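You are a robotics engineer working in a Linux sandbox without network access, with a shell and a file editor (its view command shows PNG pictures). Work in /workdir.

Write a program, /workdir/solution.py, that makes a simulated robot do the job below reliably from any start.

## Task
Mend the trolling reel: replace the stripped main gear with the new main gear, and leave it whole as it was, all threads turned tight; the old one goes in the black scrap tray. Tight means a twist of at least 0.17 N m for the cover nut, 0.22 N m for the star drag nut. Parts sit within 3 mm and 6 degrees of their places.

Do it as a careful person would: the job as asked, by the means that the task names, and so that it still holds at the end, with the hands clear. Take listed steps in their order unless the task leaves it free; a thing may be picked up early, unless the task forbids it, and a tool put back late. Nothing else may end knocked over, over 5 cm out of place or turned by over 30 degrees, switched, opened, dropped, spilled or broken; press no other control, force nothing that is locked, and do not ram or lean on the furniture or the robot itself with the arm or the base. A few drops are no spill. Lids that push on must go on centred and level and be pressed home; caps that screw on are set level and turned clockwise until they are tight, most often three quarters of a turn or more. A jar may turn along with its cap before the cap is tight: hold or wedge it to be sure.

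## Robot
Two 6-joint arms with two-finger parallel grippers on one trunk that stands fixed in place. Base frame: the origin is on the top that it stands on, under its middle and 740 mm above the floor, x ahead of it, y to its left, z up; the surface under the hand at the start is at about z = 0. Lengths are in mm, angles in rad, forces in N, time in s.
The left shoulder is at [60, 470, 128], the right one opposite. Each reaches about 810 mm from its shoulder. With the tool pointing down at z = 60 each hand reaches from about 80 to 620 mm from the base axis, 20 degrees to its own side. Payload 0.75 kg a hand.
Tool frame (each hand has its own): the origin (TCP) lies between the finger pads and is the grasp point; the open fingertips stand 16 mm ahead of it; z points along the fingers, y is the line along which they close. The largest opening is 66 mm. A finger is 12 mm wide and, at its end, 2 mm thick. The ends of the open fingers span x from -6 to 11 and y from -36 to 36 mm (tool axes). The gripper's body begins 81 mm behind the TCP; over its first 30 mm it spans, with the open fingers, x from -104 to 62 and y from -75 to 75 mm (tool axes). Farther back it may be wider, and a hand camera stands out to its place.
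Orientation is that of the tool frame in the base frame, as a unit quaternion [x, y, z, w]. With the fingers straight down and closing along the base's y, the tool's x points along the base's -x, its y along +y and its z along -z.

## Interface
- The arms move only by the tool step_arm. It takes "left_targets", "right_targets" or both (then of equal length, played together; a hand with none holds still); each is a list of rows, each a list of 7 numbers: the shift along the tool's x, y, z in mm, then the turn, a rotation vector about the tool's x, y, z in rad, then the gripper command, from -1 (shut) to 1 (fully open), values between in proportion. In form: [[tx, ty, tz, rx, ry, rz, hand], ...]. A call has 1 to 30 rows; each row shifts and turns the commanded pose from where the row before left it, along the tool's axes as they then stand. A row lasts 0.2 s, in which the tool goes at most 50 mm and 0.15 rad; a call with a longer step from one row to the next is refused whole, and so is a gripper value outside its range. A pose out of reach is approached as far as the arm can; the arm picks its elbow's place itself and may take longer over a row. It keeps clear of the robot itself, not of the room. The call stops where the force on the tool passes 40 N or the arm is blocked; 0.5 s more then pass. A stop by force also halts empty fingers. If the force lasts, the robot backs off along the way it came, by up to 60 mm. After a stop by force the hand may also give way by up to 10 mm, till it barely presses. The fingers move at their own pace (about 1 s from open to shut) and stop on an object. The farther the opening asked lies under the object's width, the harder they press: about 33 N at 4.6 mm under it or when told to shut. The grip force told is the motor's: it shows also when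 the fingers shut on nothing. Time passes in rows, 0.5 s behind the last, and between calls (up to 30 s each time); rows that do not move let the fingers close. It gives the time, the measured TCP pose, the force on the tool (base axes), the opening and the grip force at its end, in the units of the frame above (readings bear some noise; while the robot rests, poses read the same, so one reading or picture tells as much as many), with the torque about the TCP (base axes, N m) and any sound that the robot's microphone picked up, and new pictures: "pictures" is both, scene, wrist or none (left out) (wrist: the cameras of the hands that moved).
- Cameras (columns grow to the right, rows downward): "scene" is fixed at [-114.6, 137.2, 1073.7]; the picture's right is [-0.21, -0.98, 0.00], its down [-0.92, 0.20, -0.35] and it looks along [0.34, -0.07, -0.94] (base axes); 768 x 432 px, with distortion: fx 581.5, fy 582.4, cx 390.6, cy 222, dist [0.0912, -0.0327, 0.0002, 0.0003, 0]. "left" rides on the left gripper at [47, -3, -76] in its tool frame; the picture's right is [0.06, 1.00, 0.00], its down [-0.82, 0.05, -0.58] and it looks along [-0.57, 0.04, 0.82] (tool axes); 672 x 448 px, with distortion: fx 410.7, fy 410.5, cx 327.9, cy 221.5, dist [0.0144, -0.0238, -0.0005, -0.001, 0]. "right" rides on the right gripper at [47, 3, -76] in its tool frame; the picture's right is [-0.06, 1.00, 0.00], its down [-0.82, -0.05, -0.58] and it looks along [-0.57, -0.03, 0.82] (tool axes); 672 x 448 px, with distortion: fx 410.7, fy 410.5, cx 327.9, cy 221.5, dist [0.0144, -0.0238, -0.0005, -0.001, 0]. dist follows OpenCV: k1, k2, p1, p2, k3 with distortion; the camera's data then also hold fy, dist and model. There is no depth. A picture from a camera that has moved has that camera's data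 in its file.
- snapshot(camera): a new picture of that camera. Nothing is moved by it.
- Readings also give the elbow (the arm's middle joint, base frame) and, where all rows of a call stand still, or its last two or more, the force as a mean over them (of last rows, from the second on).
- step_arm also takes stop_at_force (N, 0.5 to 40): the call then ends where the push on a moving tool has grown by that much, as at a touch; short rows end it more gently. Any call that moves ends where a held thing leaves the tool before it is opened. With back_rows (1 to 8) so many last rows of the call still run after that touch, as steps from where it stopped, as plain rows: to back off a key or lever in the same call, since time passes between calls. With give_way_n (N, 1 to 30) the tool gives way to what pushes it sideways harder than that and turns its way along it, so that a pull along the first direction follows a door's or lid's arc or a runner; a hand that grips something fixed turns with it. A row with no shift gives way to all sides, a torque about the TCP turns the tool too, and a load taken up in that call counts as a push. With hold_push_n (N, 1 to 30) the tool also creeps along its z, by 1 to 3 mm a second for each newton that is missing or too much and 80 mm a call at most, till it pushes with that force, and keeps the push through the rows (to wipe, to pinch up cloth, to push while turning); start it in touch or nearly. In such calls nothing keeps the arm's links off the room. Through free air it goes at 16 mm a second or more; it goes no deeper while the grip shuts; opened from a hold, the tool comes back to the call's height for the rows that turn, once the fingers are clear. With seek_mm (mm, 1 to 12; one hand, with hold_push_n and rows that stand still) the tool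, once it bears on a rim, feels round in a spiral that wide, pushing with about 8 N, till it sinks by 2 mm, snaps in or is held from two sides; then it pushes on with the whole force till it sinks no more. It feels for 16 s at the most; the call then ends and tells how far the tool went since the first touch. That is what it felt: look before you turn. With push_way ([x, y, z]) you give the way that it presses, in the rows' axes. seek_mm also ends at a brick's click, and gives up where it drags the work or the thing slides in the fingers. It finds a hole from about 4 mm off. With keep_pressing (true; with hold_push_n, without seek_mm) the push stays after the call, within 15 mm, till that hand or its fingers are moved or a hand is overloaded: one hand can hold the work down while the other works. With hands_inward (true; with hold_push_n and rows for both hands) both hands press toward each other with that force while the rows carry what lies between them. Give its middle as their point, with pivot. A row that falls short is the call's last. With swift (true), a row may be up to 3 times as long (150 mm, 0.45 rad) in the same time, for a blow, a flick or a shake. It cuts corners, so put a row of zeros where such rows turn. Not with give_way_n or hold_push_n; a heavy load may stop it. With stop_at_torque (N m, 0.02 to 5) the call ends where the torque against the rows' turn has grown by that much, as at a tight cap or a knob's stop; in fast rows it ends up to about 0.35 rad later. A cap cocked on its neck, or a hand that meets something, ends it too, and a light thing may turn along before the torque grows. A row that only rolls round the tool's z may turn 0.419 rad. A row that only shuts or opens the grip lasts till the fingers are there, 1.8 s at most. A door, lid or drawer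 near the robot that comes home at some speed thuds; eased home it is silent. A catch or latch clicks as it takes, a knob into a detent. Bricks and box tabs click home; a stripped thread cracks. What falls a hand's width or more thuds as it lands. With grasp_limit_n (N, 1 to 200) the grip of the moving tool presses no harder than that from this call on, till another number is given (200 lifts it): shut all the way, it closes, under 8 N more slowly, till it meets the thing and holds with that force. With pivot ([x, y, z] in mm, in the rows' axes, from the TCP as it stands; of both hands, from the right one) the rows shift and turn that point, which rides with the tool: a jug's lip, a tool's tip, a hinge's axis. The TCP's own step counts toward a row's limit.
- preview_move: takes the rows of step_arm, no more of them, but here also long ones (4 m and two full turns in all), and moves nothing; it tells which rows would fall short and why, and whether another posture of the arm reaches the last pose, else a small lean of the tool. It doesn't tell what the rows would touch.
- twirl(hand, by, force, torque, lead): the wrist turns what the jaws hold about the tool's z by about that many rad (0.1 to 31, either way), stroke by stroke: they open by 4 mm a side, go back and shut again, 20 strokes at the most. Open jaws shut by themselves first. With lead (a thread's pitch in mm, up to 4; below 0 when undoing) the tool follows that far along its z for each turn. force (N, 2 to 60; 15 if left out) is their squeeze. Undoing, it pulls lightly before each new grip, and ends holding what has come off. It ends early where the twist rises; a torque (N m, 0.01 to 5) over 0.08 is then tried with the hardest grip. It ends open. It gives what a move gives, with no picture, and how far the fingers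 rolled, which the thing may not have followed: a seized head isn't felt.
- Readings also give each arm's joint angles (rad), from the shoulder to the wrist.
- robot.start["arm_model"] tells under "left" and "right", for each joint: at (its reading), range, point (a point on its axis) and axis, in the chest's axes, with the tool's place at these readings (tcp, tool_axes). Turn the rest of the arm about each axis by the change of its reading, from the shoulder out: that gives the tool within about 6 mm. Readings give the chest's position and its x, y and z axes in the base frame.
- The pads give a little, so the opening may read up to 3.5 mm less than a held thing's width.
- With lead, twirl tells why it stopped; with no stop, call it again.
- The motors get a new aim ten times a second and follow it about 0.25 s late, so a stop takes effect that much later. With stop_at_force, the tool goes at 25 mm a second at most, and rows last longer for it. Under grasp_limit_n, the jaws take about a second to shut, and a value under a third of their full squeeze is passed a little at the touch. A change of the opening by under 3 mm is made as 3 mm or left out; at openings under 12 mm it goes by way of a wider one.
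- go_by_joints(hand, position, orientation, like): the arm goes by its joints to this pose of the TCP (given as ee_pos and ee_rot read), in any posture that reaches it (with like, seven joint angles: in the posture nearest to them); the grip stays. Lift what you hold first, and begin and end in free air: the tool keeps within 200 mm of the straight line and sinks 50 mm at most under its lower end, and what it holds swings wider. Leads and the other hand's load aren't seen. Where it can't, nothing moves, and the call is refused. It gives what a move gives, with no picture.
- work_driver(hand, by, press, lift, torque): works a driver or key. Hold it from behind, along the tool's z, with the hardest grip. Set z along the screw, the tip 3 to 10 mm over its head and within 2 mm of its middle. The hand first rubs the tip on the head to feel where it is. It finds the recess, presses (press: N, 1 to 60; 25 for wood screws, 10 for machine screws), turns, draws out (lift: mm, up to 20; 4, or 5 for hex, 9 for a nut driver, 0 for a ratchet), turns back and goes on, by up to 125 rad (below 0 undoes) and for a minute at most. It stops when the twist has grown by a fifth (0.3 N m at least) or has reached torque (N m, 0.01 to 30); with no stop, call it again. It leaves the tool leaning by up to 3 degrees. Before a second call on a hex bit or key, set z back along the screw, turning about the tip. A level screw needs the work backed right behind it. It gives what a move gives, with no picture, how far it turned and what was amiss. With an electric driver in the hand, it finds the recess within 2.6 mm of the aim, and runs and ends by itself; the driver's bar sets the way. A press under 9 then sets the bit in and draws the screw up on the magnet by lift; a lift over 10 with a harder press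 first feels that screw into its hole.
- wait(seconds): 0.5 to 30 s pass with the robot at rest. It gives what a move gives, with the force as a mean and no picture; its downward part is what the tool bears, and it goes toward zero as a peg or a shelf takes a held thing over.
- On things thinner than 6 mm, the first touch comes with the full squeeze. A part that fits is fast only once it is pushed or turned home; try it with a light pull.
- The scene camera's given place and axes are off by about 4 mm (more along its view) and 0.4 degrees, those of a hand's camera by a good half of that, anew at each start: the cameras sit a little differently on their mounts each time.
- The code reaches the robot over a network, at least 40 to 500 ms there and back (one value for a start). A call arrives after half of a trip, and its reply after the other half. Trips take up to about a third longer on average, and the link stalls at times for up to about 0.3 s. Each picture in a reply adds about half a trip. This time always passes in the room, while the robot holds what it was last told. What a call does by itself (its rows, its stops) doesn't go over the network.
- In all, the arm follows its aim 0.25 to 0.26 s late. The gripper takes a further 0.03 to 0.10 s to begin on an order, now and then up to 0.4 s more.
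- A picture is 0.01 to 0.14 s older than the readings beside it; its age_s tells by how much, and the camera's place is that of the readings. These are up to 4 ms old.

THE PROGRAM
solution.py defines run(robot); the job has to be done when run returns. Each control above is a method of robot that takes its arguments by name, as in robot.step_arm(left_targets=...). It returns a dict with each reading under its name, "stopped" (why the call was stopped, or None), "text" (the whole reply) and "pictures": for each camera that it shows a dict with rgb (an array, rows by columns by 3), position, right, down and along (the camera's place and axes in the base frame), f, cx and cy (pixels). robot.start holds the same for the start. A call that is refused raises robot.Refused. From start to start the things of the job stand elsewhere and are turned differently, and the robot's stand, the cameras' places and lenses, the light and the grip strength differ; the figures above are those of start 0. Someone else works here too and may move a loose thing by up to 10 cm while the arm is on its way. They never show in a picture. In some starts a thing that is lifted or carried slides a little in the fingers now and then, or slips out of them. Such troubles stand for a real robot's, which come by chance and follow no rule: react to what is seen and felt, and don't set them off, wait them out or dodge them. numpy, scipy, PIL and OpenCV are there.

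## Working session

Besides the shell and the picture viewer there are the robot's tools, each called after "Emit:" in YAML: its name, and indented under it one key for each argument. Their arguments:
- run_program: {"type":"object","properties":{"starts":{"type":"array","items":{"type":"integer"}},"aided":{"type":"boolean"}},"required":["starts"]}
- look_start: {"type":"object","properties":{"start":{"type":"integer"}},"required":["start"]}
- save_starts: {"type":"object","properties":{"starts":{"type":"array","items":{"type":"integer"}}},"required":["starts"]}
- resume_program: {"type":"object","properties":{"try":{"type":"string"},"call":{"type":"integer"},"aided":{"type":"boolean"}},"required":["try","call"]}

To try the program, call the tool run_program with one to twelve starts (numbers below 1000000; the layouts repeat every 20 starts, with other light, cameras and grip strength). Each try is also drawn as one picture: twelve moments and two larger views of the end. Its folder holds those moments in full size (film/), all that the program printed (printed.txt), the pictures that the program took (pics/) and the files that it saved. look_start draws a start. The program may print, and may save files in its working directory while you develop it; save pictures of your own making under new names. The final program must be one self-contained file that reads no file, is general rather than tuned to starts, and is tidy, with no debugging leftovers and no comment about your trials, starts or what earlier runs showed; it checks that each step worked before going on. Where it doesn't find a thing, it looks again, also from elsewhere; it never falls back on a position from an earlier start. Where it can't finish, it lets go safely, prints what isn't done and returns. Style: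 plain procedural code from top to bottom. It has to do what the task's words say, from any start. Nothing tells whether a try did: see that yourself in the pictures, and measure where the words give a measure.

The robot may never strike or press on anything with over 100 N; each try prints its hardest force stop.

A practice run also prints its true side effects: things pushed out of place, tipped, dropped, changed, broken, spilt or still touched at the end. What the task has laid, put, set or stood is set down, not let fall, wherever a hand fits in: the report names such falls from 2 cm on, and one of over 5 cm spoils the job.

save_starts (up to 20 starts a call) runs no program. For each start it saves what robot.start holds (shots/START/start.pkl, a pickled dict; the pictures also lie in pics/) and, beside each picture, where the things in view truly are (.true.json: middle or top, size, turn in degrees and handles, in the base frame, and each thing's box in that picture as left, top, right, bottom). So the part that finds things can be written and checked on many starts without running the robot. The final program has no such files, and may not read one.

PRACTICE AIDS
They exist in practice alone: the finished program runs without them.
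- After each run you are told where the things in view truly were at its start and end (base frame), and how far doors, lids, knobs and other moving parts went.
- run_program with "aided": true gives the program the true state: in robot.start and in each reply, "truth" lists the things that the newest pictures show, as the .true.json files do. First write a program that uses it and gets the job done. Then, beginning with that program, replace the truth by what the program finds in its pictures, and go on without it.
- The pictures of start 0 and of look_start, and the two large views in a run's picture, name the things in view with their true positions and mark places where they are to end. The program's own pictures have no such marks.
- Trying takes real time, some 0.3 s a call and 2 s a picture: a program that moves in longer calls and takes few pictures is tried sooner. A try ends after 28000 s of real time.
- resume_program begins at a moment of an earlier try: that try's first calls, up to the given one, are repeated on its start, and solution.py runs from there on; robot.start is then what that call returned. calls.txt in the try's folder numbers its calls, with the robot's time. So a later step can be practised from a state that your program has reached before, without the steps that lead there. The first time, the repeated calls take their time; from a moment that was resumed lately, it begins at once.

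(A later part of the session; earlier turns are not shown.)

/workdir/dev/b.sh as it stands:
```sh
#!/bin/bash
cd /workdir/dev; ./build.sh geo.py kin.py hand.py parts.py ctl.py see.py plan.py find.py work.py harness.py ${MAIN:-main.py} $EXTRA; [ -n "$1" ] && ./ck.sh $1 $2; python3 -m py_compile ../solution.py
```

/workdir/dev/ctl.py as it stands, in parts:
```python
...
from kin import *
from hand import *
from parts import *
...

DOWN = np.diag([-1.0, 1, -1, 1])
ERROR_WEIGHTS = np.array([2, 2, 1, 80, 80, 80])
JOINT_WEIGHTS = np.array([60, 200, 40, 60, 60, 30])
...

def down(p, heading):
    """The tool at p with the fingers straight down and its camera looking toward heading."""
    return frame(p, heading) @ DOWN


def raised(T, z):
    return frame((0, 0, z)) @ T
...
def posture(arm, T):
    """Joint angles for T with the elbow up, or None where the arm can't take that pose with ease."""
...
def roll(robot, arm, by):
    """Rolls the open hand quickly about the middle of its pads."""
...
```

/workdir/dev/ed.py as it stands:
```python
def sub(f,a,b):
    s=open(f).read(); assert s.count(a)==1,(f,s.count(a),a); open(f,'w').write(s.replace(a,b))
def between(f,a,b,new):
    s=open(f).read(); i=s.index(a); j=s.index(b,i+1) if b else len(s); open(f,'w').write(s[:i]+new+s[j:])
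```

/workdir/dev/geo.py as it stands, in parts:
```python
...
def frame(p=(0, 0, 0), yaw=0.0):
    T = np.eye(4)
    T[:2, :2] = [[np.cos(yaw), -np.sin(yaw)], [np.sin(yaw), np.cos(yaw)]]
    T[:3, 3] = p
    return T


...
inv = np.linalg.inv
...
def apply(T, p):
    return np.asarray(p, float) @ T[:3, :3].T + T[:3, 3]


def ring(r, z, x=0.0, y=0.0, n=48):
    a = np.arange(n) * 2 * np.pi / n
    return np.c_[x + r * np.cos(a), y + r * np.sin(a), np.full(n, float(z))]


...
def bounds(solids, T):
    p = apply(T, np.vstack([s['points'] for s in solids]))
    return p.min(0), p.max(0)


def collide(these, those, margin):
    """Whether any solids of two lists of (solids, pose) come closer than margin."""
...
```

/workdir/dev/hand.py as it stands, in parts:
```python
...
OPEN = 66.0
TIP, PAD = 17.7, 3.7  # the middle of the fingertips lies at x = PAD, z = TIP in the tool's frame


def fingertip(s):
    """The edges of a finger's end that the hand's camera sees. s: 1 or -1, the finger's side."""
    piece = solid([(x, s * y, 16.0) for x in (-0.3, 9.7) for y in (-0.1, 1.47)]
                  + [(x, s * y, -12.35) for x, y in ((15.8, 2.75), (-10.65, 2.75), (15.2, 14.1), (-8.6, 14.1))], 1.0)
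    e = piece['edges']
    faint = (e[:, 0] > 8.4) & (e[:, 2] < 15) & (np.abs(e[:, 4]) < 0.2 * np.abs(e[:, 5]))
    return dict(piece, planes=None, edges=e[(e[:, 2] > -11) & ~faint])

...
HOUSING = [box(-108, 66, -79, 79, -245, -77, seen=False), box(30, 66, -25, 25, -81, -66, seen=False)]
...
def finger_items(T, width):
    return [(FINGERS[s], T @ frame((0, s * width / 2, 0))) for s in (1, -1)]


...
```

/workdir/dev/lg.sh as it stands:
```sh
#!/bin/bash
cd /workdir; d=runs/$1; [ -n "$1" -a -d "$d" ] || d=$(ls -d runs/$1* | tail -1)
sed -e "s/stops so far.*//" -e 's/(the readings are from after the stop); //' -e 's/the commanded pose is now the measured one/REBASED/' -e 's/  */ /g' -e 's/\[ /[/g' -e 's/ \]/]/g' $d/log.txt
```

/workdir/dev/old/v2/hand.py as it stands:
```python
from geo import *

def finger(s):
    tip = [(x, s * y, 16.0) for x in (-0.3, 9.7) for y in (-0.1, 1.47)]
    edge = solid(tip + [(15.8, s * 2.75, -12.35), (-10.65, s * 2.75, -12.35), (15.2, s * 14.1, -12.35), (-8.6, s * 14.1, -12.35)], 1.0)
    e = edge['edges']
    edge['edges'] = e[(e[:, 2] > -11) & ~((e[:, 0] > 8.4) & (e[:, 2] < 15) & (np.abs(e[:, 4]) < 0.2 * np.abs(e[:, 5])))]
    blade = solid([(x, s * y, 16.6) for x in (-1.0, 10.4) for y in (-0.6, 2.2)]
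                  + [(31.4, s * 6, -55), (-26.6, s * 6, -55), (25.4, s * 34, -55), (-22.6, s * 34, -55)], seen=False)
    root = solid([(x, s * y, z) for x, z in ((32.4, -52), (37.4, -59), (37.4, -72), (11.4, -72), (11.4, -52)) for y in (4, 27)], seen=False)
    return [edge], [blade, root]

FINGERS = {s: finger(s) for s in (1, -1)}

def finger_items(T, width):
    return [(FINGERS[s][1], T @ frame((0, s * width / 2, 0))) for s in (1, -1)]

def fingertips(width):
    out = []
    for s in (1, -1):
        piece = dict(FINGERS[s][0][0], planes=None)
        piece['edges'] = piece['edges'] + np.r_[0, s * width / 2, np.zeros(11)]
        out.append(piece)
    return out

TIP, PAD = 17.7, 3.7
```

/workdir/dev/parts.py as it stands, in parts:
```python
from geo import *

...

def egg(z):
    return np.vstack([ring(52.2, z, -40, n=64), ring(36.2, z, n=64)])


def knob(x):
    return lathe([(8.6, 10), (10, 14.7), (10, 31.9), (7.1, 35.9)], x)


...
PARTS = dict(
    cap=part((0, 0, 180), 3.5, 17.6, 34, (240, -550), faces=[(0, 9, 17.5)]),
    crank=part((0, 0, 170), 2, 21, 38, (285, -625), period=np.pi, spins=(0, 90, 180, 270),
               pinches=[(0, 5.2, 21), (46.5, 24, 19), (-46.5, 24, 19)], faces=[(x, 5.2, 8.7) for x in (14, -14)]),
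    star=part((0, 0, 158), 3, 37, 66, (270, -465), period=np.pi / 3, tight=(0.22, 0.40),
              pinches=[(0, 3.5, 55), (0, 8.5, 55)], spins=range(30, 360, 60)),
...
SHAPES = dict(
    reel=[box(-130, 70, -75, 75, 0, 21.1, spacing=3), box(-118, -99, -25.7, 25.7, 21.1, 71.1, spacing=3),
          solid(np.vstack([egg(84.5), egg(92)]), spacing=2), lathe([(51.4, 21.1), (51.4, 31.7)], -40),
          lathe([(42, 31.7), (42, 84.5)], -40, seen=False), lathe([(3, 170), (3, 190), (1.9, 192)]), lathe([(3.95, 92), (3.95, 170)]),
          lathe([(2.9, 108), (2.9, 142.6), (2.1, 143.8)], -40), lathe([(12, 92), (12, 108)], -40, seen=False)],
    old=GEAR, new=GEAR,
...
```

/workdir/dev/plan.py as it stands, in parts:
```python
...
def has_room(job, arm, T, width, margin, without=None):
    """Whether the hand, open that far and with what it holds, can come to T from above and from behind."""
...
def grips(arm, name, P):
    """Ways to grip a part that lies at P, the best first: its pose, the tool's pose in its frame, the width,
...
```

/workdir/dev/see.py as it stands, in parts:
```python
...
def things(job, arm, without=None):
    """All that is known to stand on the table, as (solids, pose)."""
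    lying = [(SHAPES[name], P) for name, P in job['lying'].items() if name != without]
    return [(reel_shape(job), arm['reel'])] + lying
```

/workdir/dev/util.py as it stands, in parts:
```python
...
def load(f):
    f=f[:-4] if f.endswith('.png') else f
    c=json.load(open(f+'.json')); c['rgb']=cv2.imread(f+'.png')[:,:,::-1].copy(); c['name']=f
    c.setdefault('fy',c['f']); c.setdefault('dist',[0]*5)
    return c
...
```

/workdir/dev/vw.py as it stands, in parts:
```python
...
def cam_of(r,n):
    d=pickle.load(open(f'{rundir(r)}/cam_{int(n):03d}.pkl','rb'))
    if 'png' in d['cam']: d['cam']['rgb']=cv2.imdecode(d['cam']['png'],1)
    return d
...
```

```bash
cd /workdir/dev; for s in 134 135 138; do echo == $s; ./lg.sh 037_start$s | grep -E 'SABOTAGE|LOCATED|TROUBLE|part cover|GRIP.*cover' | tail -22 | cut -c1-230; done; echo == 137; ./lg.sh 037_start137 | grep -E 'SABOTAGE|LOCATED|TROUBLE|tray' | tail -12 | cut -c1-230; cat real.py g1.py s5.py
```

```text
== 134
[895] part cover 0.39 [-2. -13.28 -1.18 0. 0. -5.97] [412.03 -347.48 -6.65]
[895] TROUBLE the side cover is not where it was [413.48 -340.09 104.88]
[979] LOCATED cover [410.42 -333.24 -6.53] [-0.04 -0.16 0.99] truth ([409.0, -306.0, 24.0], -85.0, 170)
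[980] GRIP right cover True lean -0.0 53
[982] part cover 0.39 [7.99 -0.78 4.31 0. 0. 7.08] [418.41 -334.01 -2.22]
[982] TROUBLE the side cover is not where it was [413.09 -336.1 104.4]
[1074] LOCATED cover [413.94 -333.82 -5.75] [-0.12 -0.14 0.98] truth ([409.0, -306.0, 24.0], -85.0, 170)
[1075] GRIP right cover False lean -0.0 53
[1077] part cover 0.39 [-2.73 -13.93 -1.15 0. 0. -6.14] [411.21 -347.75 -6.9]
[1077] TROUBLE the side cover is not where it was [411.62 -340.19 106.89]
[1167] LOCATED cover [411.59 -333.84 -4.65] [-0.07 -0.15 0.99] truth ([409.0, -306.0, 24.0], -85.0, 170)
[1168] GRIP right cover True lean -0.0 53
[1170] part cover 0.38 [6.04 0.35 1.85 0. 0. 4.44] [417.63 -333.49 -2.8]
[1170] TROUBLE the side cover is not where it was [415.61 -336.24 111.01]
[1261] LOCATED cover [413.88 -333.95 -5.56] [-0.12 -0.14 0.98] truth ([409.0, -306.0, 24.0], -85.0, 170)
[1262] GRIP right cover False lean -0.0 53
[1264] part cover 0.37 [-2.24 -13.17 -1.25 0. 0. -5.14] [411.65 -347.11 -6.81]
[1264] TROUBLE the side cover is not where it was [413.01 -339.07 106.78]
[1348] LOCATED cover [424.62 -338.01 14.64] [-0.51 -0.03 0.86] truth ([409.0, -306.0, 24.0], -85.0, 170)
[1349] GRIP right cover False lean 28.0 53
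[1352] part cover 0.28 [11.11 7.65 -3.27 6.67 -0.68 17.23] [435.73 -330.37 11.37]
[1352] TROUBLE the side cover is not where it was [369.24 -343.66 116.06]
== 135
[1069] part cover 0.38 [-3.51 -8.68 2.28 0. 0. -0.58] [381.67 -227.89 -2.17]
[1069] TROUBLE the side cover is not where it was [382.97 -225.49 104.49]
[1162] LOCATED cover [384.87 -219.47 -4.58] [-0.16 -0.04 0.99] truth ([408.0, -221.0, 24.0], 169.0, 170)
[1163] GRIP right cover True lean -0.0 53
[1165] part cover 0.38 [-8.5 -10.43 -0.09 0. 0. 1.81] [376.37 -229.9 -4.67]
[1165] TROUBLE the side cover is not where it was [382.45 -224.93 105.41]
[1250] LOCATED cover [384.67 -219.63 -3.82] [-0.15 -0.05 0.99] truth ([408.0, -221.0, 24.0], 169.0, 170)
[1251] GRIP right cover True lean -0.0 53
[1253] part cover 0.42 [-1.96 -7.01 2.68 0. 0. -3.19] [382.7 -226.64 -1.15]
[1253] TROUBLE the side cover is not where it was [381.08 -224.74 106.12]
[1338] LOCATED cover [384.24 -217.82 -3.01] [-0.14 -0.09 0.99] truth ([408.0, -221.0, 24.0], 169.0, 170)
[1339] GRIP right cover True lean -0.0 53
[1341] part cover 0.41 [-2.37 -9.63 1.33 0. 0. -0.72] [381.87 -227.45 -1.68]
[1341] TROUBLE the side cover is not where it was [383.14 -223.25 106.39]
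[1426] LOCATED cover [384.29 -217.85 -2.78] [-0.14 -0.08 0.99] truth ([408.0, -221.0, 24.0], 169.0, 170)
[1427] GRIP right cover True lean -0.0 53
[1429] part cover 0.4 [-2.11 -9.02 1.54 0. 0. -0.68] [382.18 -226.87 -1.24]
[1429] TROUBLE the side cover is not where it was [382.7 -224.47 107.47]
[1520] LOCATED cover [385.14 -219.75 -4.52] [-0.17 -0.03 0.99] truth ([408.0, -221.0, 24.0], 169.0, 170)
[1521] GRIP right cover True lean -0.0 53
[1523] part cover 0.41 [-3.85 -7.6 1.85 0. 0. -2.25] [381.29 -227.35 -2.67]
[1523] TROUBLE the side cover is not where it was [383.38 -225.86 103.89]
== 138
[20] LOCATED tray [199.23 -271.45 -1.68] [-0. 0. 1.] truth ([191.0, -276.0, 15.0], -86.0, 0)
[363] SABOTAGE nut [237.0, -256.2, 233.1]
[363] TROUBLE the cover nut has slipped from the fingers [234.73 -238.62 236.62]
[384] LOCATED nut [231.22 -237.97 3.06] [0.02 0.01 1.] truth ([221.0, -244.0, 17.0], 69.0, 0)
[427] SABOTAGE cover [266.7, -281.2, 262.8]
[427] TROUBLE the side cover has slipped from the fingers [267.91 -262.55 266.66]
[532] LOCATED cover [357.96 -83.05 2.49] [-0.06 -0.12 0.99] truth ([332.0, -120.0, 24.0], 51.0, 170)
[533] GRIP right cover True lean -0.0 53
[535] part cover 0.37 [-3.74 -5.07 -1.29 0. 0. 2.97] [354.23 -88.12 1.2]
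[535] TROUBLE the side cover is not where it was [354.01 -83.24 118.74]
[626] TROUBLE the side cover is nowhere to be seen [297. -470.13 301.22]
[713] TROUBLE the side cover is nowhere to be seen [297.71 -468.95 301.82]
[801] LOCATED cover [358.74 -83.98 3.33] [-0.11 -0.09 0.99] truth ([332.0, -120.0, 24.0], 51.0, 170)
[802] GRIP right cover True lean -0.0 53
[804] part cover 0.37 [-8.58 -4.5 -4.79 0. 0. 0.24] [350.17 -88.48 -1.46]
[804] TROUBLE the side cover is not where it was [352.89 -83.39 116.2]
[894] LOCATED cover [359.31 -83.54 3.21] [-0.06 -0.14 0.99] truth ([332.0, -120.0, 24.0], 51.0, 170)
[895] GRIP right cover True lean -0.0 53
[897] part cover 0.36 [-4.85 -4.77 -1.89 0. 0. 3.34] [354.46 -88.31 1.32]
[897] TROUBLE the side cover is not where it was [355.51 -82.99 115.8]
[986] TROUBLE the side cover is nowhere to be seen [296.91 -471.08 301.22]
== 137
[534] LOCATED nut [243.58 -285.58 13.96] [-0.97 -0.23 0.] truth ([230.0, -287.0, 15.0], -69.0, 74)
[540] TROUBLE the hand has no room to take the cover nut [237.35 -253.36 69.26]
[556] tray 0.86 [0.08 -0.87 0.4 0. 0. -0.03] [259.41 -233.75 -2.72] ([263.0, -234.0, 15.0], -86.0, 0)
[558] TROUBLE the hand has no room to take the cover nut [300.19 -470.06 295.37]
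[572] tray 0.86 [0.05 0.19 -0.02 0. 0. 0.01] [259.46 -233.56 -2.74] ([263.0, -234.0, 15.0], -86.0, 0)
[574] TROUBLE the hand has no room to take the cover nut [300.64 -470.28 295.24]
[588] tray 0.86 [-0.15 -0.37 -0.14 0. 0. 0.03] [259.32 -233.93 -2.88] ([263.0, -234.0, 15.0], -86.0, 0)
[590] TROUBLE the hand has no room to take the cover nut [299.44 -470.37 295.22]
[604] tray 0.86 [0.13 0.28 0.21 0. 0. 0.02] [259.45 -233.65 -2.67] ([263.0, -234.0, 15.0], -86.0, 0)
[606] TROUBLE the hand has no room to take the cover nut [299.54 -470.2 295.45]
[620] tray 0.86 [-0.05 0.17 0. 0. 0. 0.09] [259.4 -233.48 -2.66] ([263.0, -234.0, 15.0], -86.0, 0)
[622] TROUBLE the hand has no room to take the cover nut [299.72 -469.63 296.04]
import glob,re
for f in sorted(glob.glob('/workdir/runs/*/log.txt')):
    t=open(f).read().split('\n'); sab=None
    for i,l in enumerate(t):
        m=re.match(r'\[(\d+)\] SABOTAGE',l)
        if m: sab=m[1]
        m=re.match(r'\[(\d+)\] TROUBLE (.*slipped.*)',l)
        if m and m[1]!=sab: print(f.split('/')[-2],m[1],m[2][:90])
from vw import *
import ctl; ctl.dbg=lambda *a:None
from plan import *
import collections
job,_,tr=pickle.load(open(sys.argv[1],'rb'))
d=cam_of(sys.argv[2],sys.argv[3]); name,T=d['cam']['show'][0]; P=d['cam']['T']@T
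job['on']={k:v for k,v in d['on'].items() if k!='reel'}; job['lying']=dict(d['lying'],**{name:P})
print(P.round(2), bounds(SHAPES[name],P))
arm=job['right']; part=PARTS[name]; floor=bounds(SHAPES[name],P)[0][2]; C=collections.Counter()
for Pp,G,width,straight in grips(arm,name,P):
    opening=width+5; T=Pp@G
    hand=finger_items(T,opening)+[(HOUSING,T)]
    spot=tuple(apply(G,(PAD,0,TIP-4.5)).round().tolist())
    why='floor' if min(bounds(s,Q)[0][2] for s,Q in hand)<=floor+0.5 else 'self' if collide(hand,[(SHAPES[name],Pp)],0.5) else 'fingers' if collide(hand[:2],things(job,arm,name),-1) else 'housing' if collide(hand[2:],things(job,arm,name),-1) else 'fixed' if collide(hand,job['fixed'],-1) else 'posture' if posture(arm,T) is None else 'room' if not has_room(job,arm,T,opening,-1,name) else 'OK'
    C[spot,tuple(T[:3,1].round(1).tolist()),why]+=1
for k,v in sorted(C.items()): print(k,v)
from s1 import *
import see
see.dbg=print; see.tr=lambda *a:None; see.NAMES=N
ims=[]
for a in sys.argv[1:]:
    r,n=a.split(':'); d,c,name,job=setup(r,n); t=d['truths'][N[name]]
    f=search(c,job,name,d['near'],d['reach']); view=inv(c['T'])
    print(a,t['centre'],t['yaw'],t['tilt'],d['truths']['black scrap tray']['centre'],job['lying']['tray'][:3,3],*['%.2f %s %s;'%(s,mid(name,P).round(),P[2,:3].round(2)) for s,P in f[:4]])
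    ims.append(overlay(c,[(SHAPES[name],view@f[0][1]),(SHAPES['tray'],view@job['lying']['tray']),(reel_shape(job),view@job['right']['reel'])],1.2,others=c['hand']))
mont(ims,'/workdir/v/a.png',2)
```

View /workdir/runs/037_start134/film.png

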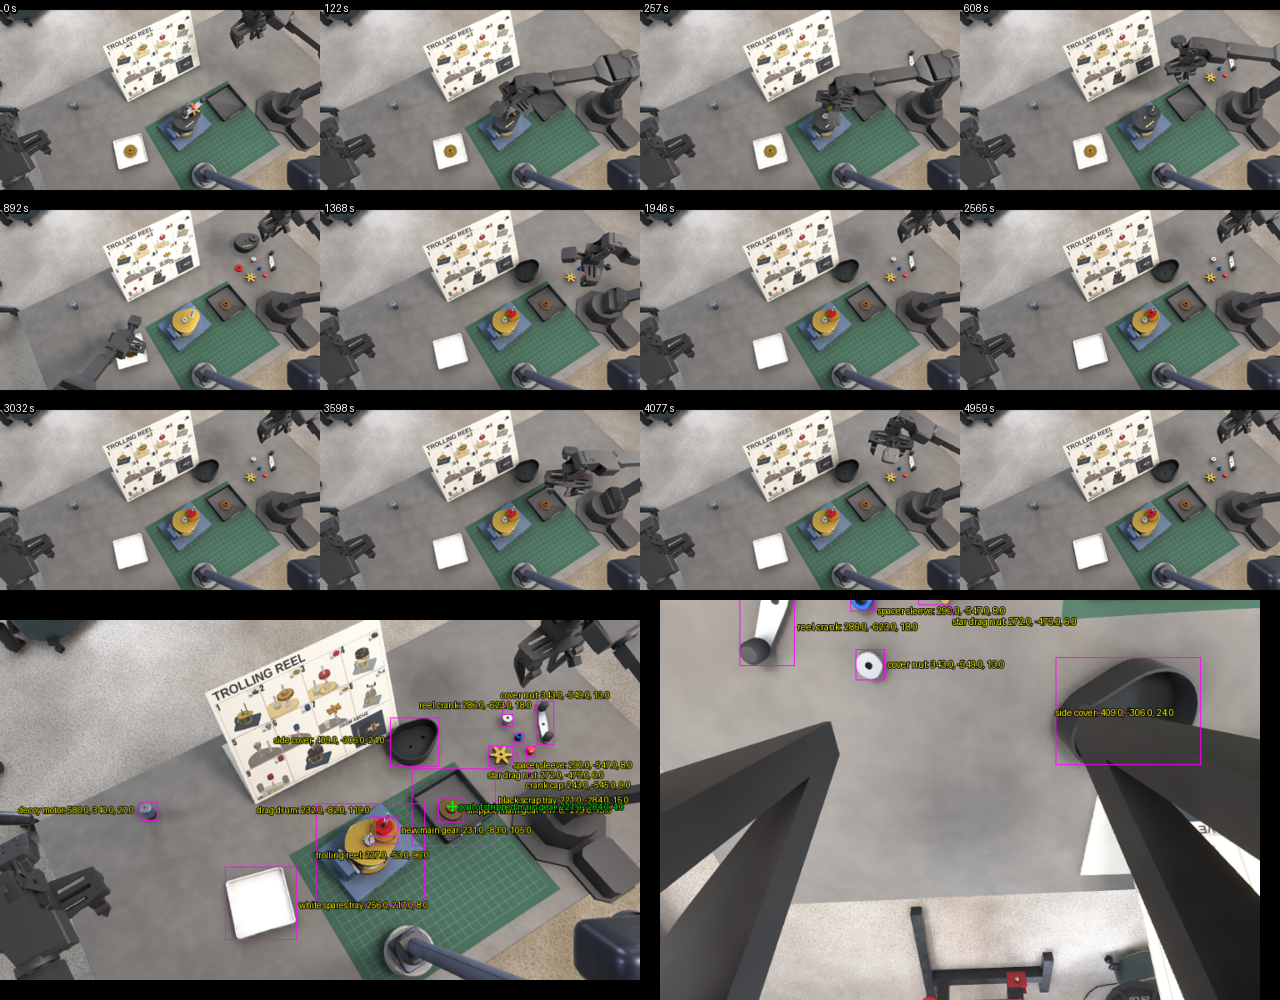

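```bash
cd /workdir/dev; python3 real.py; grep -l SABOTAGE ../runs/*/log.txt | while read f; do grep -A400 'SABOTAGE cover' $f | grep -m1 'LOCATED cover' | sed "s|^|$(dirname $f | xargs basename) |" | cut -c1-150; done; ls ../runs | wc -l; grep -l 'checkpoint put_back cap' ../runs/*/log.txt | wc -l
```

```text
029_start0 1204 the crank has slipped from the fingers [ 286.83 -629.05   41.05]
029_start3 61 the crank has slipped from the fingers [167.17 -35.87 232.1 ]
029_start3 548 the cover nut has slipped from the fingers [164.27  50.07 206.83]
032_start7 76 the crank has slipped from the fingers [ 357.6  -418.56  149.46]
033_start114 544 the new gear has slipped from the fingers [ 299.67 -470.42  297.54]
036_start127 1359 the crank has slipped from the fingers [ 288.21 -627.37  124.  ]
036_start129 69 the crank has slipped from the fingers [ 365.24 -475.76  131.73]
036_start130 817 the new gear has slipped from the fingers [309.22 -13.97 204.63]
037_start133 64 the crank has slipped from the fingers [ 297.48 -614.88   88.19]
037_start133 681 the stripped gear has slipped from the fingers [155.69 -27.88 174.66]
037_start135 417 the cover nut has slipped from the fingers [ 204.66 -166.67  194.75]
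032_start7 [895] LOCATED cover [ 393.07 -567.44   -6.71] [-0.09  0.01  1.  ] truth ([400.0, -541.0, 25.0], -119.0, 0)
034_start115 [709] LOCATED cover [206.61 -19.13  92.31] [-0.01  0.01  1.  ] truth ([216.0, 10.0, 117.0], -113.0, 0)
034_start116 [769] LOCATED cover [199.66 -37.77  89.22] [ 0.01 -0.01  1.  ] truth ([203.0, -11.0, 117.0], -79.0, 0)
034_start117 [784] LOCATED cover [228.03  -2.51  91.61] [-0.  0.  1.] truth ([233.0, 25.0, 117.0], -95.0, 0)
034_start119 [884] LOCATED cover [140.2  -47.79 115.18] [0.13 0.09 0.99] truth ([144.0, -18.0, 141.0], -86.0, 10)
034_start120 [596] LOCATED cover [242.36 -43.05  93.09] [0.01 0.   1.  ] truth ([219.0, -16.0, 117.0], -51.0, 0)
036_start127 [952] LOCATED cover [ 285.25 -263.5    -1.99] [ 0. -0.  1.] truth ([288.0, -235.0, 25.0], -104.0, 0)
036_start130 [671] LOCATED cover [207.04 -78.21  90.79] [ 0.02 -0.    1.  ] truth ([193.0, -58.0, 117.0], -65.0, 0)
037_start133 [960] LOCATED cover [ 289.24 -328.08   -1.06] [ 0.   -0.01  1.  ] truth ([289.0, -300.0, 25.0], -92.0, 0)
037_start134 [892] LOCATED cover [ 414.03 -334.2    -5.47] [-0.12 -0.14  0.98] truth ([409.0, -306.0, 24.0], -85.0, 170)
037_start135 [1066] LOCATED cover [ 385.18 -219.21   -4.45] [-0.16 -0.03  0.99] truth ([408.0, -221.0, 24.0], 169.0, 170)
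037_start136 [435] LOCATED cover [194.39 -41.04  91.27] [0.02 0.   1.  ] truth ([203.0, -13.0, 117.0], -79.0, 0)
037_start138 [532] LOCATED cover [357.96 -83.05   2.49] [-0.06 -0.12  0.99] truth ([332.0, -120.0, 24.0], 51.0, 170)
92
15
```

```bash
cd /workdir/dev; cat vw.py; cat ck.sh ev.sh lg.sh; cat s1.py s3.py; ls ../runs/037_start134 | grep cam_ | tr '\n' ' ' | cut -c1-1500
```

```text
import sys,pickle,glob,argparse
from util import *
from see import *
from mont import mont
def last(): return sorted(glob.glob('/workdir/runs/*'))[-1]
def rundir(r): return last() if r is None else (glob.glob(f'/workdir/runs/{r}')+glob.glob(f'/workdir/runs/{r}*'))[0]
def cam_of(r,n):
    d=pickle.load(open(f'{rundir(r)}/cam_{int(n):03d}.pkl','rb'))
    if 'png' in d['cam']: d['cam']['rgb']=cv2.imdecode(d['cam']['png'],1)
    return d
if __name__=='__main__':
    p=argparse.ArgumentParser();p.add_argument('n',nargs='*');p.add_argument('-r');p.add_argument('-c',type=int,default=2);p.add_argument('-s',type=float,default=1);p.add_argument('-o',action='store_true');p.add_argument('-k',type=int,nargs=4);p.add_argument('-g',type=float,default=1)
    a=p.parse_args(); ims=[]
    for n in a.n or [f.split('_')[-1][:-4] for f in sorted(glob.glob(rundir(a.r)+'/cam_*.pkl'))]:
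        r,n=n.split(':') if ':' in n else (a.r,n)
        d=cam_of(r,n); c=d['cam']; items=[]
        if a.o:
            items=[(SHAPES[k],T) for k,T in c.get('show',())]
            if d['reel'] is not None: items+=[(SHAPES[k],inv(c['T'])@d['reel']@T) for k,T in d['on'].items()]
        H,W=c['rgb'].shape[:2]
        crop=None if a.k is None else (W-a.k[2],H-a.k[3],W-a.k[0],H-a.k[1])
        im=overlay(c,items,a.s,others=finger_items(inv(d['mount']),d['width']) if W<700 else (),crop=crop,gamma=a.g)
        im=np.ascontiguousarray(im); cv2.putText(im,f"{n} {d['tag']}",(4,14),0,0.5,(0,255,255),1); ims.append(im)
    mont(ims,'/workdir/v/a.png',a.c)
#!/bin/bash
# ck.sh RUN CALL : appends the saved state to the practice build
python3 - "$@" <<'P'
import sys,glob,base64,zlib
f=glob.glob(f'/workdir/runs/{sys.argv[1]}*/ck_{int(sys.argv[2]):04d}.pkl')[0]
open('/workdir/solution.py','a').write('\nSAVED = %r\n'%base64.b64encode(zlib.compress(open(f,'rb').read())))
P
#!/bin/bash
# ev.sh RUN FROM TO : the events of a run
./lg.sh $1 | awk -F'[][]' -v a=${2:-0} -v b=${3:-99999} '$2>=a && $2<=b' | grep -E "search|LOCATED|TROUBLE|GRIP|SABOT|part |set |fitted|rests" | sed -e 's/; cpu.*//' | cut -c1-${W:-150}
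#!/bin/bash
cd /workdir; d=runs/$1; [ -n "$1" -a -d "$d" ] || d=$(ls -d runs/$1* | tail -1)
sed -e "s/stops so far.*//" -e 's/(the readings are from after the stop); //' -e 's/the commanded pose is now the measured one/REBASED/' -e 's/  */ /g' -e 's/\[ /[/g' -e 's/ \]/]/g' $d/log.txt
# re-run saved searches offline: s1.py RUN:CALL ...
from vw import *
import find, time
find.dbg=lambda *a:None; find.keep=lambda *a,**k:None; find.time=time
from find import *
N=dict(cap='crank cap', crank='reel crank', star='star drag nut', sleeve='spacer sleeve', nut='cover nut', cover='side cover', drum='drag drum', old='stripped main gear', new='new main gear', tray='black scrap tray')
def setup(r,n):
    d=cam_of(r,n); c=d['cam']; name=d['tag'].split()[-1]
    c['hand']=finger_items(inv(d['mount']),d['width']) if c['hand_n'] else []
    on={k:v for k,v in d['on'].items() if k!='reel'}
    fixed=[(MAST,frame()),(ARM_BASE,frame((60,470,128))),(ARM_BASE,frame((60,-470,128)))]
    if d.get('leaflet') is not None: fixed.append((LEAFLET_STAND,d['leaflet']))
    job=dict(on=on,lying=d['lying'],right=dict(reel=d['reel']),fixed=fixed)
    return d,c,name,job
def mid(name,P): return np.mean(bounds(SHAPES[name],P),0)
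if __name__=='__main__':
  for a in sys.argv[1:]:
    r,n=a.split(':'); d,c,name,job=setup(r,n); t=d['truths'][N[name]]
    f=search(c,job,name,d['near'],d['reach'])
    print(a,name,t['centre'],t['yaw'],t['tilt'],'near',d['near'].round(),d['reach'],*['%.2f %s %d;'%(s,mid(name,P).round(),np.degrees(np.arccos(min(1,P[2,2])))) for s,P in f[:3]])
    view=inv(c['T']); solids=NEAR_SHAPES[name]; others=c['hand']+[(s,view@T) for s,T in things(job,job['right'])+job['fixed']]
    best=None
    for yaw in np.arange(0,TURN,0.05):
        R=resting(solids,np.radians(t['tilt']),yaw); R=frame(np.array(t['centre'])-mid(name,R))@R
        sh=grid(12,1.5); sc=scan(c,solids,view@R,sh@view[:3,:3].T,3,others)
        if best is None or sc.max()>best[0]: best=(sc.max(),frame(sh[sc.argmax()])@R)
    P,fit=fit_lying(c,solids,best[1],others,0.06)
    z=np.zeros((1,3))
    print('   truth: rough %.2f fit %.2f scan %.2f with tint %.2f'%(best[0],fit,scan(c,solids,view@P,z,2,others)[0],scan(c,solids,view@P,z,2,others,LOOKS[name][0])[0]),mid(name,P).round(),'collide',collide([(solids,P)],things(job,job['right'])[1:],-6),collide([(solids,P)],job['fixed'],-6))
# benchmark of close searches: s3.py OUT RUNS...
from s1 import *
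import see,re,multiprocessing as mp
see.dbg=lambda *a:None; see.tr=lambda *a:None; see.NAMES=N
def one(a):
    r,n=a; d,c,name,job=setup(r,n)
    if d['reach']!=50 or 'truths' not in d: return None
    t=d['truths'].get(N[name])
    if not t: return None
    if d.get('leaflet') is None and 'gear change leaflet' in d['truths']:
        l=d['truths']['gear change leaflet']; job['fixed'].append((LEAFLET_STAND,frame((*l['centre'][:2],0),np.radians(l['yaw'])+np.pi/2)@frame((-96.5,0,0))))
    f=search(c,job,name,d['near'],d['reach'])
    there=np.linalg.norm((d['near']-t['centre'])[:2])<50
    return r,n,name,there,t,[(s,mid(name,P),np.degrees(np.arccos(min(1,P[2,2]))),P) for s,P in f[:3]]
if __name__=='__main__':
    L=[]
    for f in sorted(sum((glob.glob(f'/workdir/runs/{p}*/log.txt') for p in sys.argv[2:]),[])):
        L+=[(f.split('/')[-2],n) for n in re.findall(r'\[(\d+)\] search (?:crank|star|nut|cap|sleeve|cover|old|new|drum)',open(f).read())]
    out=[o for o in mp.Pool(2).map(one,L,4) if o]; pickle.dump(out,open(sys.argv[1],'wb')); print(len(out))
cam_003.pkl cam_007.pkl cam_009.pkl cam_011.pkl cam_013.pkl cam_015.pkl cam_016.pkl cam_018.pkl cam_020.pkl cam_024.pkl cam_027.pkl cam_035.pkl cam_039.pkl cam_053.pkl cam_057.pkl cam_059.pkl cam_068.pkl cam_072.pkl cam_085.pkl cam_088.pkl cam_092.pkl cam_100.pkl cam_1002.pkl cam_1004.pkl cam_1006.pkl cam_1008.pkl cam_1011.pkl cam_1013.pkl cam_1016.pkl cam_1018.pkl cam_1020.pkl cam_1022.pkl cam_1024.pkl cam_1027.pkl cam_1029.pkl cam_1032.pkl cam_1035.pkl cam_1038.pkl cam_1041.pkl cam_1043.pkl cam_1046.pkl cam_1049.pkl cam_1051.pkl cam_1053.pkl cam_1055.pkl cam_1060.pkl cam_1063.pkl cam_1065.pkl cam_1068.pkl cam_1071.pkl cam_1074.pkl cam_1077.pkl cam_108.pkl cam_1090.pkl cam_1096.pkl cam_1098.pkl cam_1100.pkl cam_1102.pkl cam_1105.pkl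 cam_1107.pkl cam_1110.pkl cam_1112.pkl cam_1114.pkl cam_1116.pkl cam_1118.pkl cam_1121.pkl cam_1123.pkl cam_1125.pkl cam_1127.pkl cam_1129.pkl cam_1133.pkl cam_1136.pkl cam_1139.pkl cam_1142.pkl cam_1144.pkl cam_1147.pkl cam_115.pkl cam_1150.pkl cam_1153.pkl cam_1156.pkl cam_1158.pkl cam_1161.pkl cam_1164.pkl cam_1167.pkl cam_1170.pkl cam_1183.pkl cam_1190.pkl cam_1192.pkl cam_1194.pkl cam_1196.pkl cam_1199.pkl cam_1201.pkl cam_1204.pkl cam_1206.pkl cam_1208.pkl cam_1210.pkl cam_1212.pkl cam_1215.pkl cam_1217.pkl cam_1220.pkl cam_1223.pkl cam_1226.pkl cam_1229.pkl cam_1231.pkl cam_1234.pkl cam_1237.pkl cam_1239.pkl cam_1241.pkl cam_1243.pkl cam_1247.pkl cam_1250.pkl cam_1252.pkl cam_1255.pkl cam_1258.pkl cam_126.pkl cam_1261.pkl cam_1264.pkl cam_
```

```bash
cd /workdir/dev; export OMP_NUM_THREADS=1; W=200 ./ev.sh 037_start137 480 560; ls ../runs/037_start137 | grep -E 'ck_|cam_5[2-4]' | tr '\n' ' '; ck=$(ls ../runs/037_start137/ck_* | tail -1); python3 - "$ck" <<'E'
from vw import *
import ctl; ctl.dbg=lambda *a:None
from plan import *
import collections
job,_,tr=pickle.load(open(sys.argv[1],'rb'))
d=cam_of('037_start137',540); name,T=d['cam']['show'][0]; P=d['cam']['T']@T
job['on']={k:v for k,v in d['on'].items() if k!='reel'}; job['lying']=dict(d['lying'],**{name:P})
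print(P.round(2), bounds(SHAPES[name],P), job['lying']['tray'].round(2), bounds(SHAPES[name],inv(job['lying']['tray'])@P))
arm=job['right']; part=PARTS[name]; floor=bounds(SHAPES[name],P)[0][2]; C=collections.Counter()
for Pp,G,width,straight in grips(arm,name,P):
    opening=width+5; T=Pp@G
    hand=finger_items(T,opening)+[(HOUSING,T)]
    spot=tuple(apply(G,(PAD,0,TIP-4.5)).round().tolist())
    why='floor' if min(bounds(s,Q)[0][2] for s,Q in hand)<=floor+0.5 else 'self' if collide(hand,[(SHAPES[name],Pp)],0.5) else 'fingers' if collide(hand[:2],things(job,arm,name),-1) else 'housing' if collide(hand[2:],things(job,arm,name),-1) else 'fixed' if collide(hand,job['fixed'],-1) else 'posture' if posture(arm,T) is None else 'room' if not has_room(job,arm,T,opening,-1,name) else 'OK'
    C[spot,why]+=1
for k,v in sorted(C.items()): print(k,v)
E
python3 vw.py 037_start137:534 037_start137:540 037_start134:895 037_start135:1069 -c 2 -s 1
```

```text
[481] search nut 0.11 [304. -648. 18.] 73; 0.11 [301. -648. 21.] 84; 0.09 [246. -604. 52.] 172
[483] search nut 0.14 [314. -632. 17.] 70; 0.12 [314. -631. 19.] 78; 0.09 [271. -603. 19.] 73
[485] search nut 0.10 [261. -616. 24.] 90; 0.10 [269. -604. 27.] 92; 0.09 [312. -633. 23.] 89
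[488] search nut 0.10 [199. -4. 143.] 94; 0.10 [241. 13. 153.] 88; 0.09 [224. 28. 142.] 89
[490] search nut 0.29 [235. -279. 9.] 77; 0.16 [234. -305. 9.] 73; 0.15 [213. -290. 13.] 91
[493] search nut 0.10 [226. 174. 0.] 3; 0.09 [229. 218. 13.] 93; 0.09 [227. 172. 25.] 172
[496] search nut 0.21 [243. -274. 12.] 90; 0.17 [236. -267. 7.] 71; 0.16 [224. -267. 8.] 75
[499] search nut 0.11 [372. 631. 8.] 75; 0.11 [417. 631. 7.] 73; 0.09 [153. 634. 8.] 74
[502] search nut 0.11 [282. 155. 7.] 71; 0.00 [321. 194. 8.] 76; 0.00 [340. 177. 8.] 75
[504] search nut 0.21 [239. -281. 14.] 92; 0.14 [227. -288. 1.] 0; 0.10 [216. -291. 9.] 75
[507] search nut 0.22 [265. 240. 0.] 1; 0.20 [265. 241. 24.] 171; 0.08 [263. 242. 8.] 78
[509] search nut 0.04 [254. 293. 13.] 92; 0.04 [235. 285. 10.] 83; 0.04 [265. 295. 13.] 94
[511] search nut 0.10 [226. 234. 7.] 68; 0.06 [280. 246. 9.] 84; 0.04 [318. 259. 13.] 93
[513] search nut 0.05 [312. 266. 14.] 99; 0.05 [303. 279. 13.] 95; 0.05 [277. 248. 9.] 83
[517] search nut 0.13 [296. -628. 17.] 73; 0.13 [237. -629. 11.] 90; 0.11 [318. -683. 11.] 90
[519] search nut 0.11 [298. -620. 22.] 95; 0.10 [242. -603. 55.] 174; 0.07 [272. -628. 22.] 93
[521] search nut 0.13 [249. -595. 56.] 173; 0.09 [239. -593. 50.] 90; 0.09 [271. -605. 20.] 77
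[523] search nut 0.10 [260. -602. 12.] 89; 0.10 [281. -604. 23.] 91; 0.10 [266. -630. 21.] 89
[528] search nut 0.13 [211. 266. 7.] 73; 0.11 [503. 614. 12.] 90; 0.10 [294. 312. 12.] 93
[530] search nut 0.10 [183. 231. 5.] 73; 0.10 [191. 203. 6.] 74; 0.09 [191. 204. 5.] 72
[532] search nut 0.11 [222. 245. 9.] 81; 0.10 [209. 266. 14.] 96; 0.10 [225. 229. 7.] 76
[534] search nut 0.08 [199. 280. -0.] 4; 0.07 [196. 280. 24.] 168; 0.06 [194. 202. 11.] 85
[534] LOCATED nut [243.58 -285.58 13.96] [-0.97 -0.23 0.] truth ([230.0, -287.0, 15.0], -69.0, 74)
[536] GRIP right nut False lean 9.0 18.8
[540] part nut 0.69 [-6.28 1.22 -2.5 -3.72 17.67 6.6] [237.3 -284.37 11.45]
[540] TROUBLE the hand has no room to take the cover nut [237.35 -253.36 69.26]
[558] TROUBLE the hand has no room to take the cover nut [300.19 -470.06 295.37]
cam_521.pkl cam_523.pkl cam_528.pkl cam_530.pkl cam_532.pkl cam_534.pkl cam_540.pkl ck_0013.pkl ck_0015.pkl ck_0018.pkl ck_0047.pkl ck_0079.pkl ck_0169.pkl ck_0201.pkl [[   0.34    0.31   -0.89  237.3 ]
 [  -0.94    0.08   -0.33 -284.37]
 [  -0.03    0.95    0.31   11.45]
 [   0.      0.      0.      1.  ]] (array([ 209.58, -303.95,    4.24]), array([ 240.76, -277.2 ,   30.69])) [[   1.     -0.05    0.    259.33]
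 [   0.05    1.      0.   -232.88]
 [   0.      0.      1.     -3.12]
 [   0.      0.      0.      1.  ]] (array([-52.27, -68.97,   7.36]), array([-21.32, -43.07,  33.81]))
((-0.0, 0.0, 6.0), 'fingers') 10
((0.0, 0.0, 6.0), 'floor') 158
((-0.0, 0.0, 6.0), 'self') 97
((0.0, 0.0, 12.0), 'fingers') 26
((0.0, 0.0, 12.0), 'floor') 18
((-0.0, 0.0, 20.0), 'fingers') 189
((-0.0, -0.0, 20.0), 'floor') 76
```

View /workdir/v/a.png

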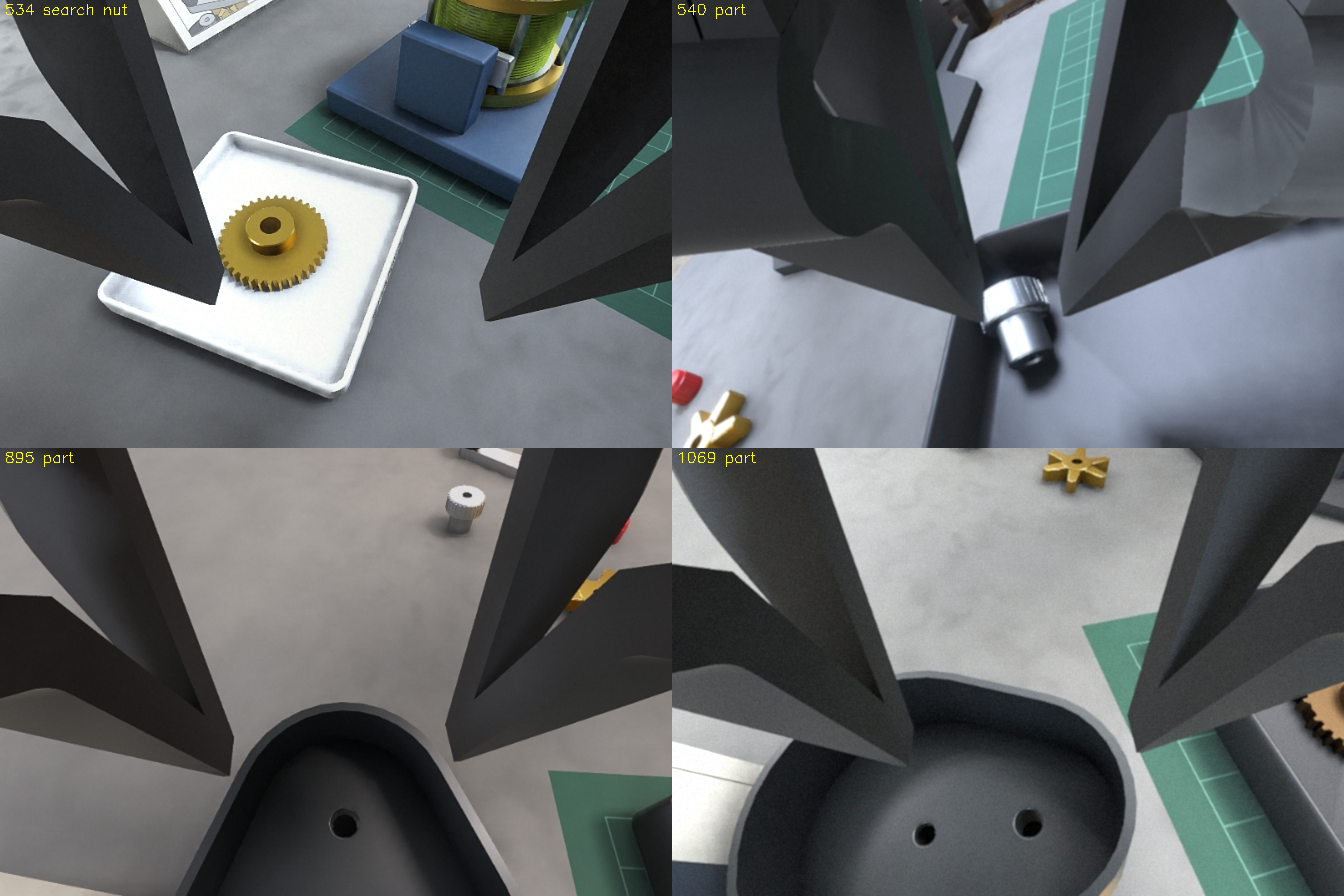

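```bash
cd /workdir/dev; mkdir -p /workdir/bak37 && cp *.py /workdir/bak37/; export OMP_NUM_THREADS=1; python3 - <<'E'
from ed import *
# down / DOWN move to hand.py
sub('ctl.py', '''DOWN = np.diag([-1.0, 1, -1, 1])
''', '')
sub('ctl.py', '''def down(p, heading):
    """The tool at p with the fingers straight down and its camera looking toward heading."""
    return frame(p, heading) @ DOWN


''', '')
sub('hand.py', '''in the tool's frame


def fingertip''', '''in the tool's frame
DOWN = np.diag([-1.0, 1, -1, 1])


def down(p, heading):
    """The tool at p with the fingers straight down and its camera looking toward heading."""
    return frame(p, heading) @ DOWN


def fingertip''')
sub('parts.py', 'from geo import *', 'from hand import *')
between('parts.py', 'def egg(z):', 'def knob(x):', '''def egg(z, inset=0.0, n=64):
    """The outline of the side cover."""
    p = np.vstack([ring(52.2 - inset, z, -40, n=n), ring(36.2 - inset, z, n=n)])
    return p[np.roll(*(lambda v: (v, -v.argmin()))(ConvexHull(p[:, :2]).vertices))]


''')
E
cat ed.py; grep -n "egg" *.py | grep -v '^old' | cut -c1-140
```

```text
def sub(f,a,b):
    s=open(f).read(); assert s.count(a)==1,(f,s.count(a),a); open(f,'w').write(s.replace(a,b))
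def between(f,a,b,new):
    s=open(f).read(); i=s.index(a); j=s.index(b,i+1) if b else len(s); open(f,'w').write(s[:i]+new+s[j:])
parts.py:13:def egg(z, inset=0.0, n=64):
parts.py:63:          solid(np.vstack([egg(84.5), egg(92)]), spacing=2), lathe([(51.4, 21.1), (51.4, 31.7)], -40),
parts.py:68:    cover=[solid(np.vstack([egg(0), egg(38)]), spacing=2), lathe([(21, 38), (21, 50)]), mark(4.8, 50.05), mark(4.1, 38.05, -40)]
```

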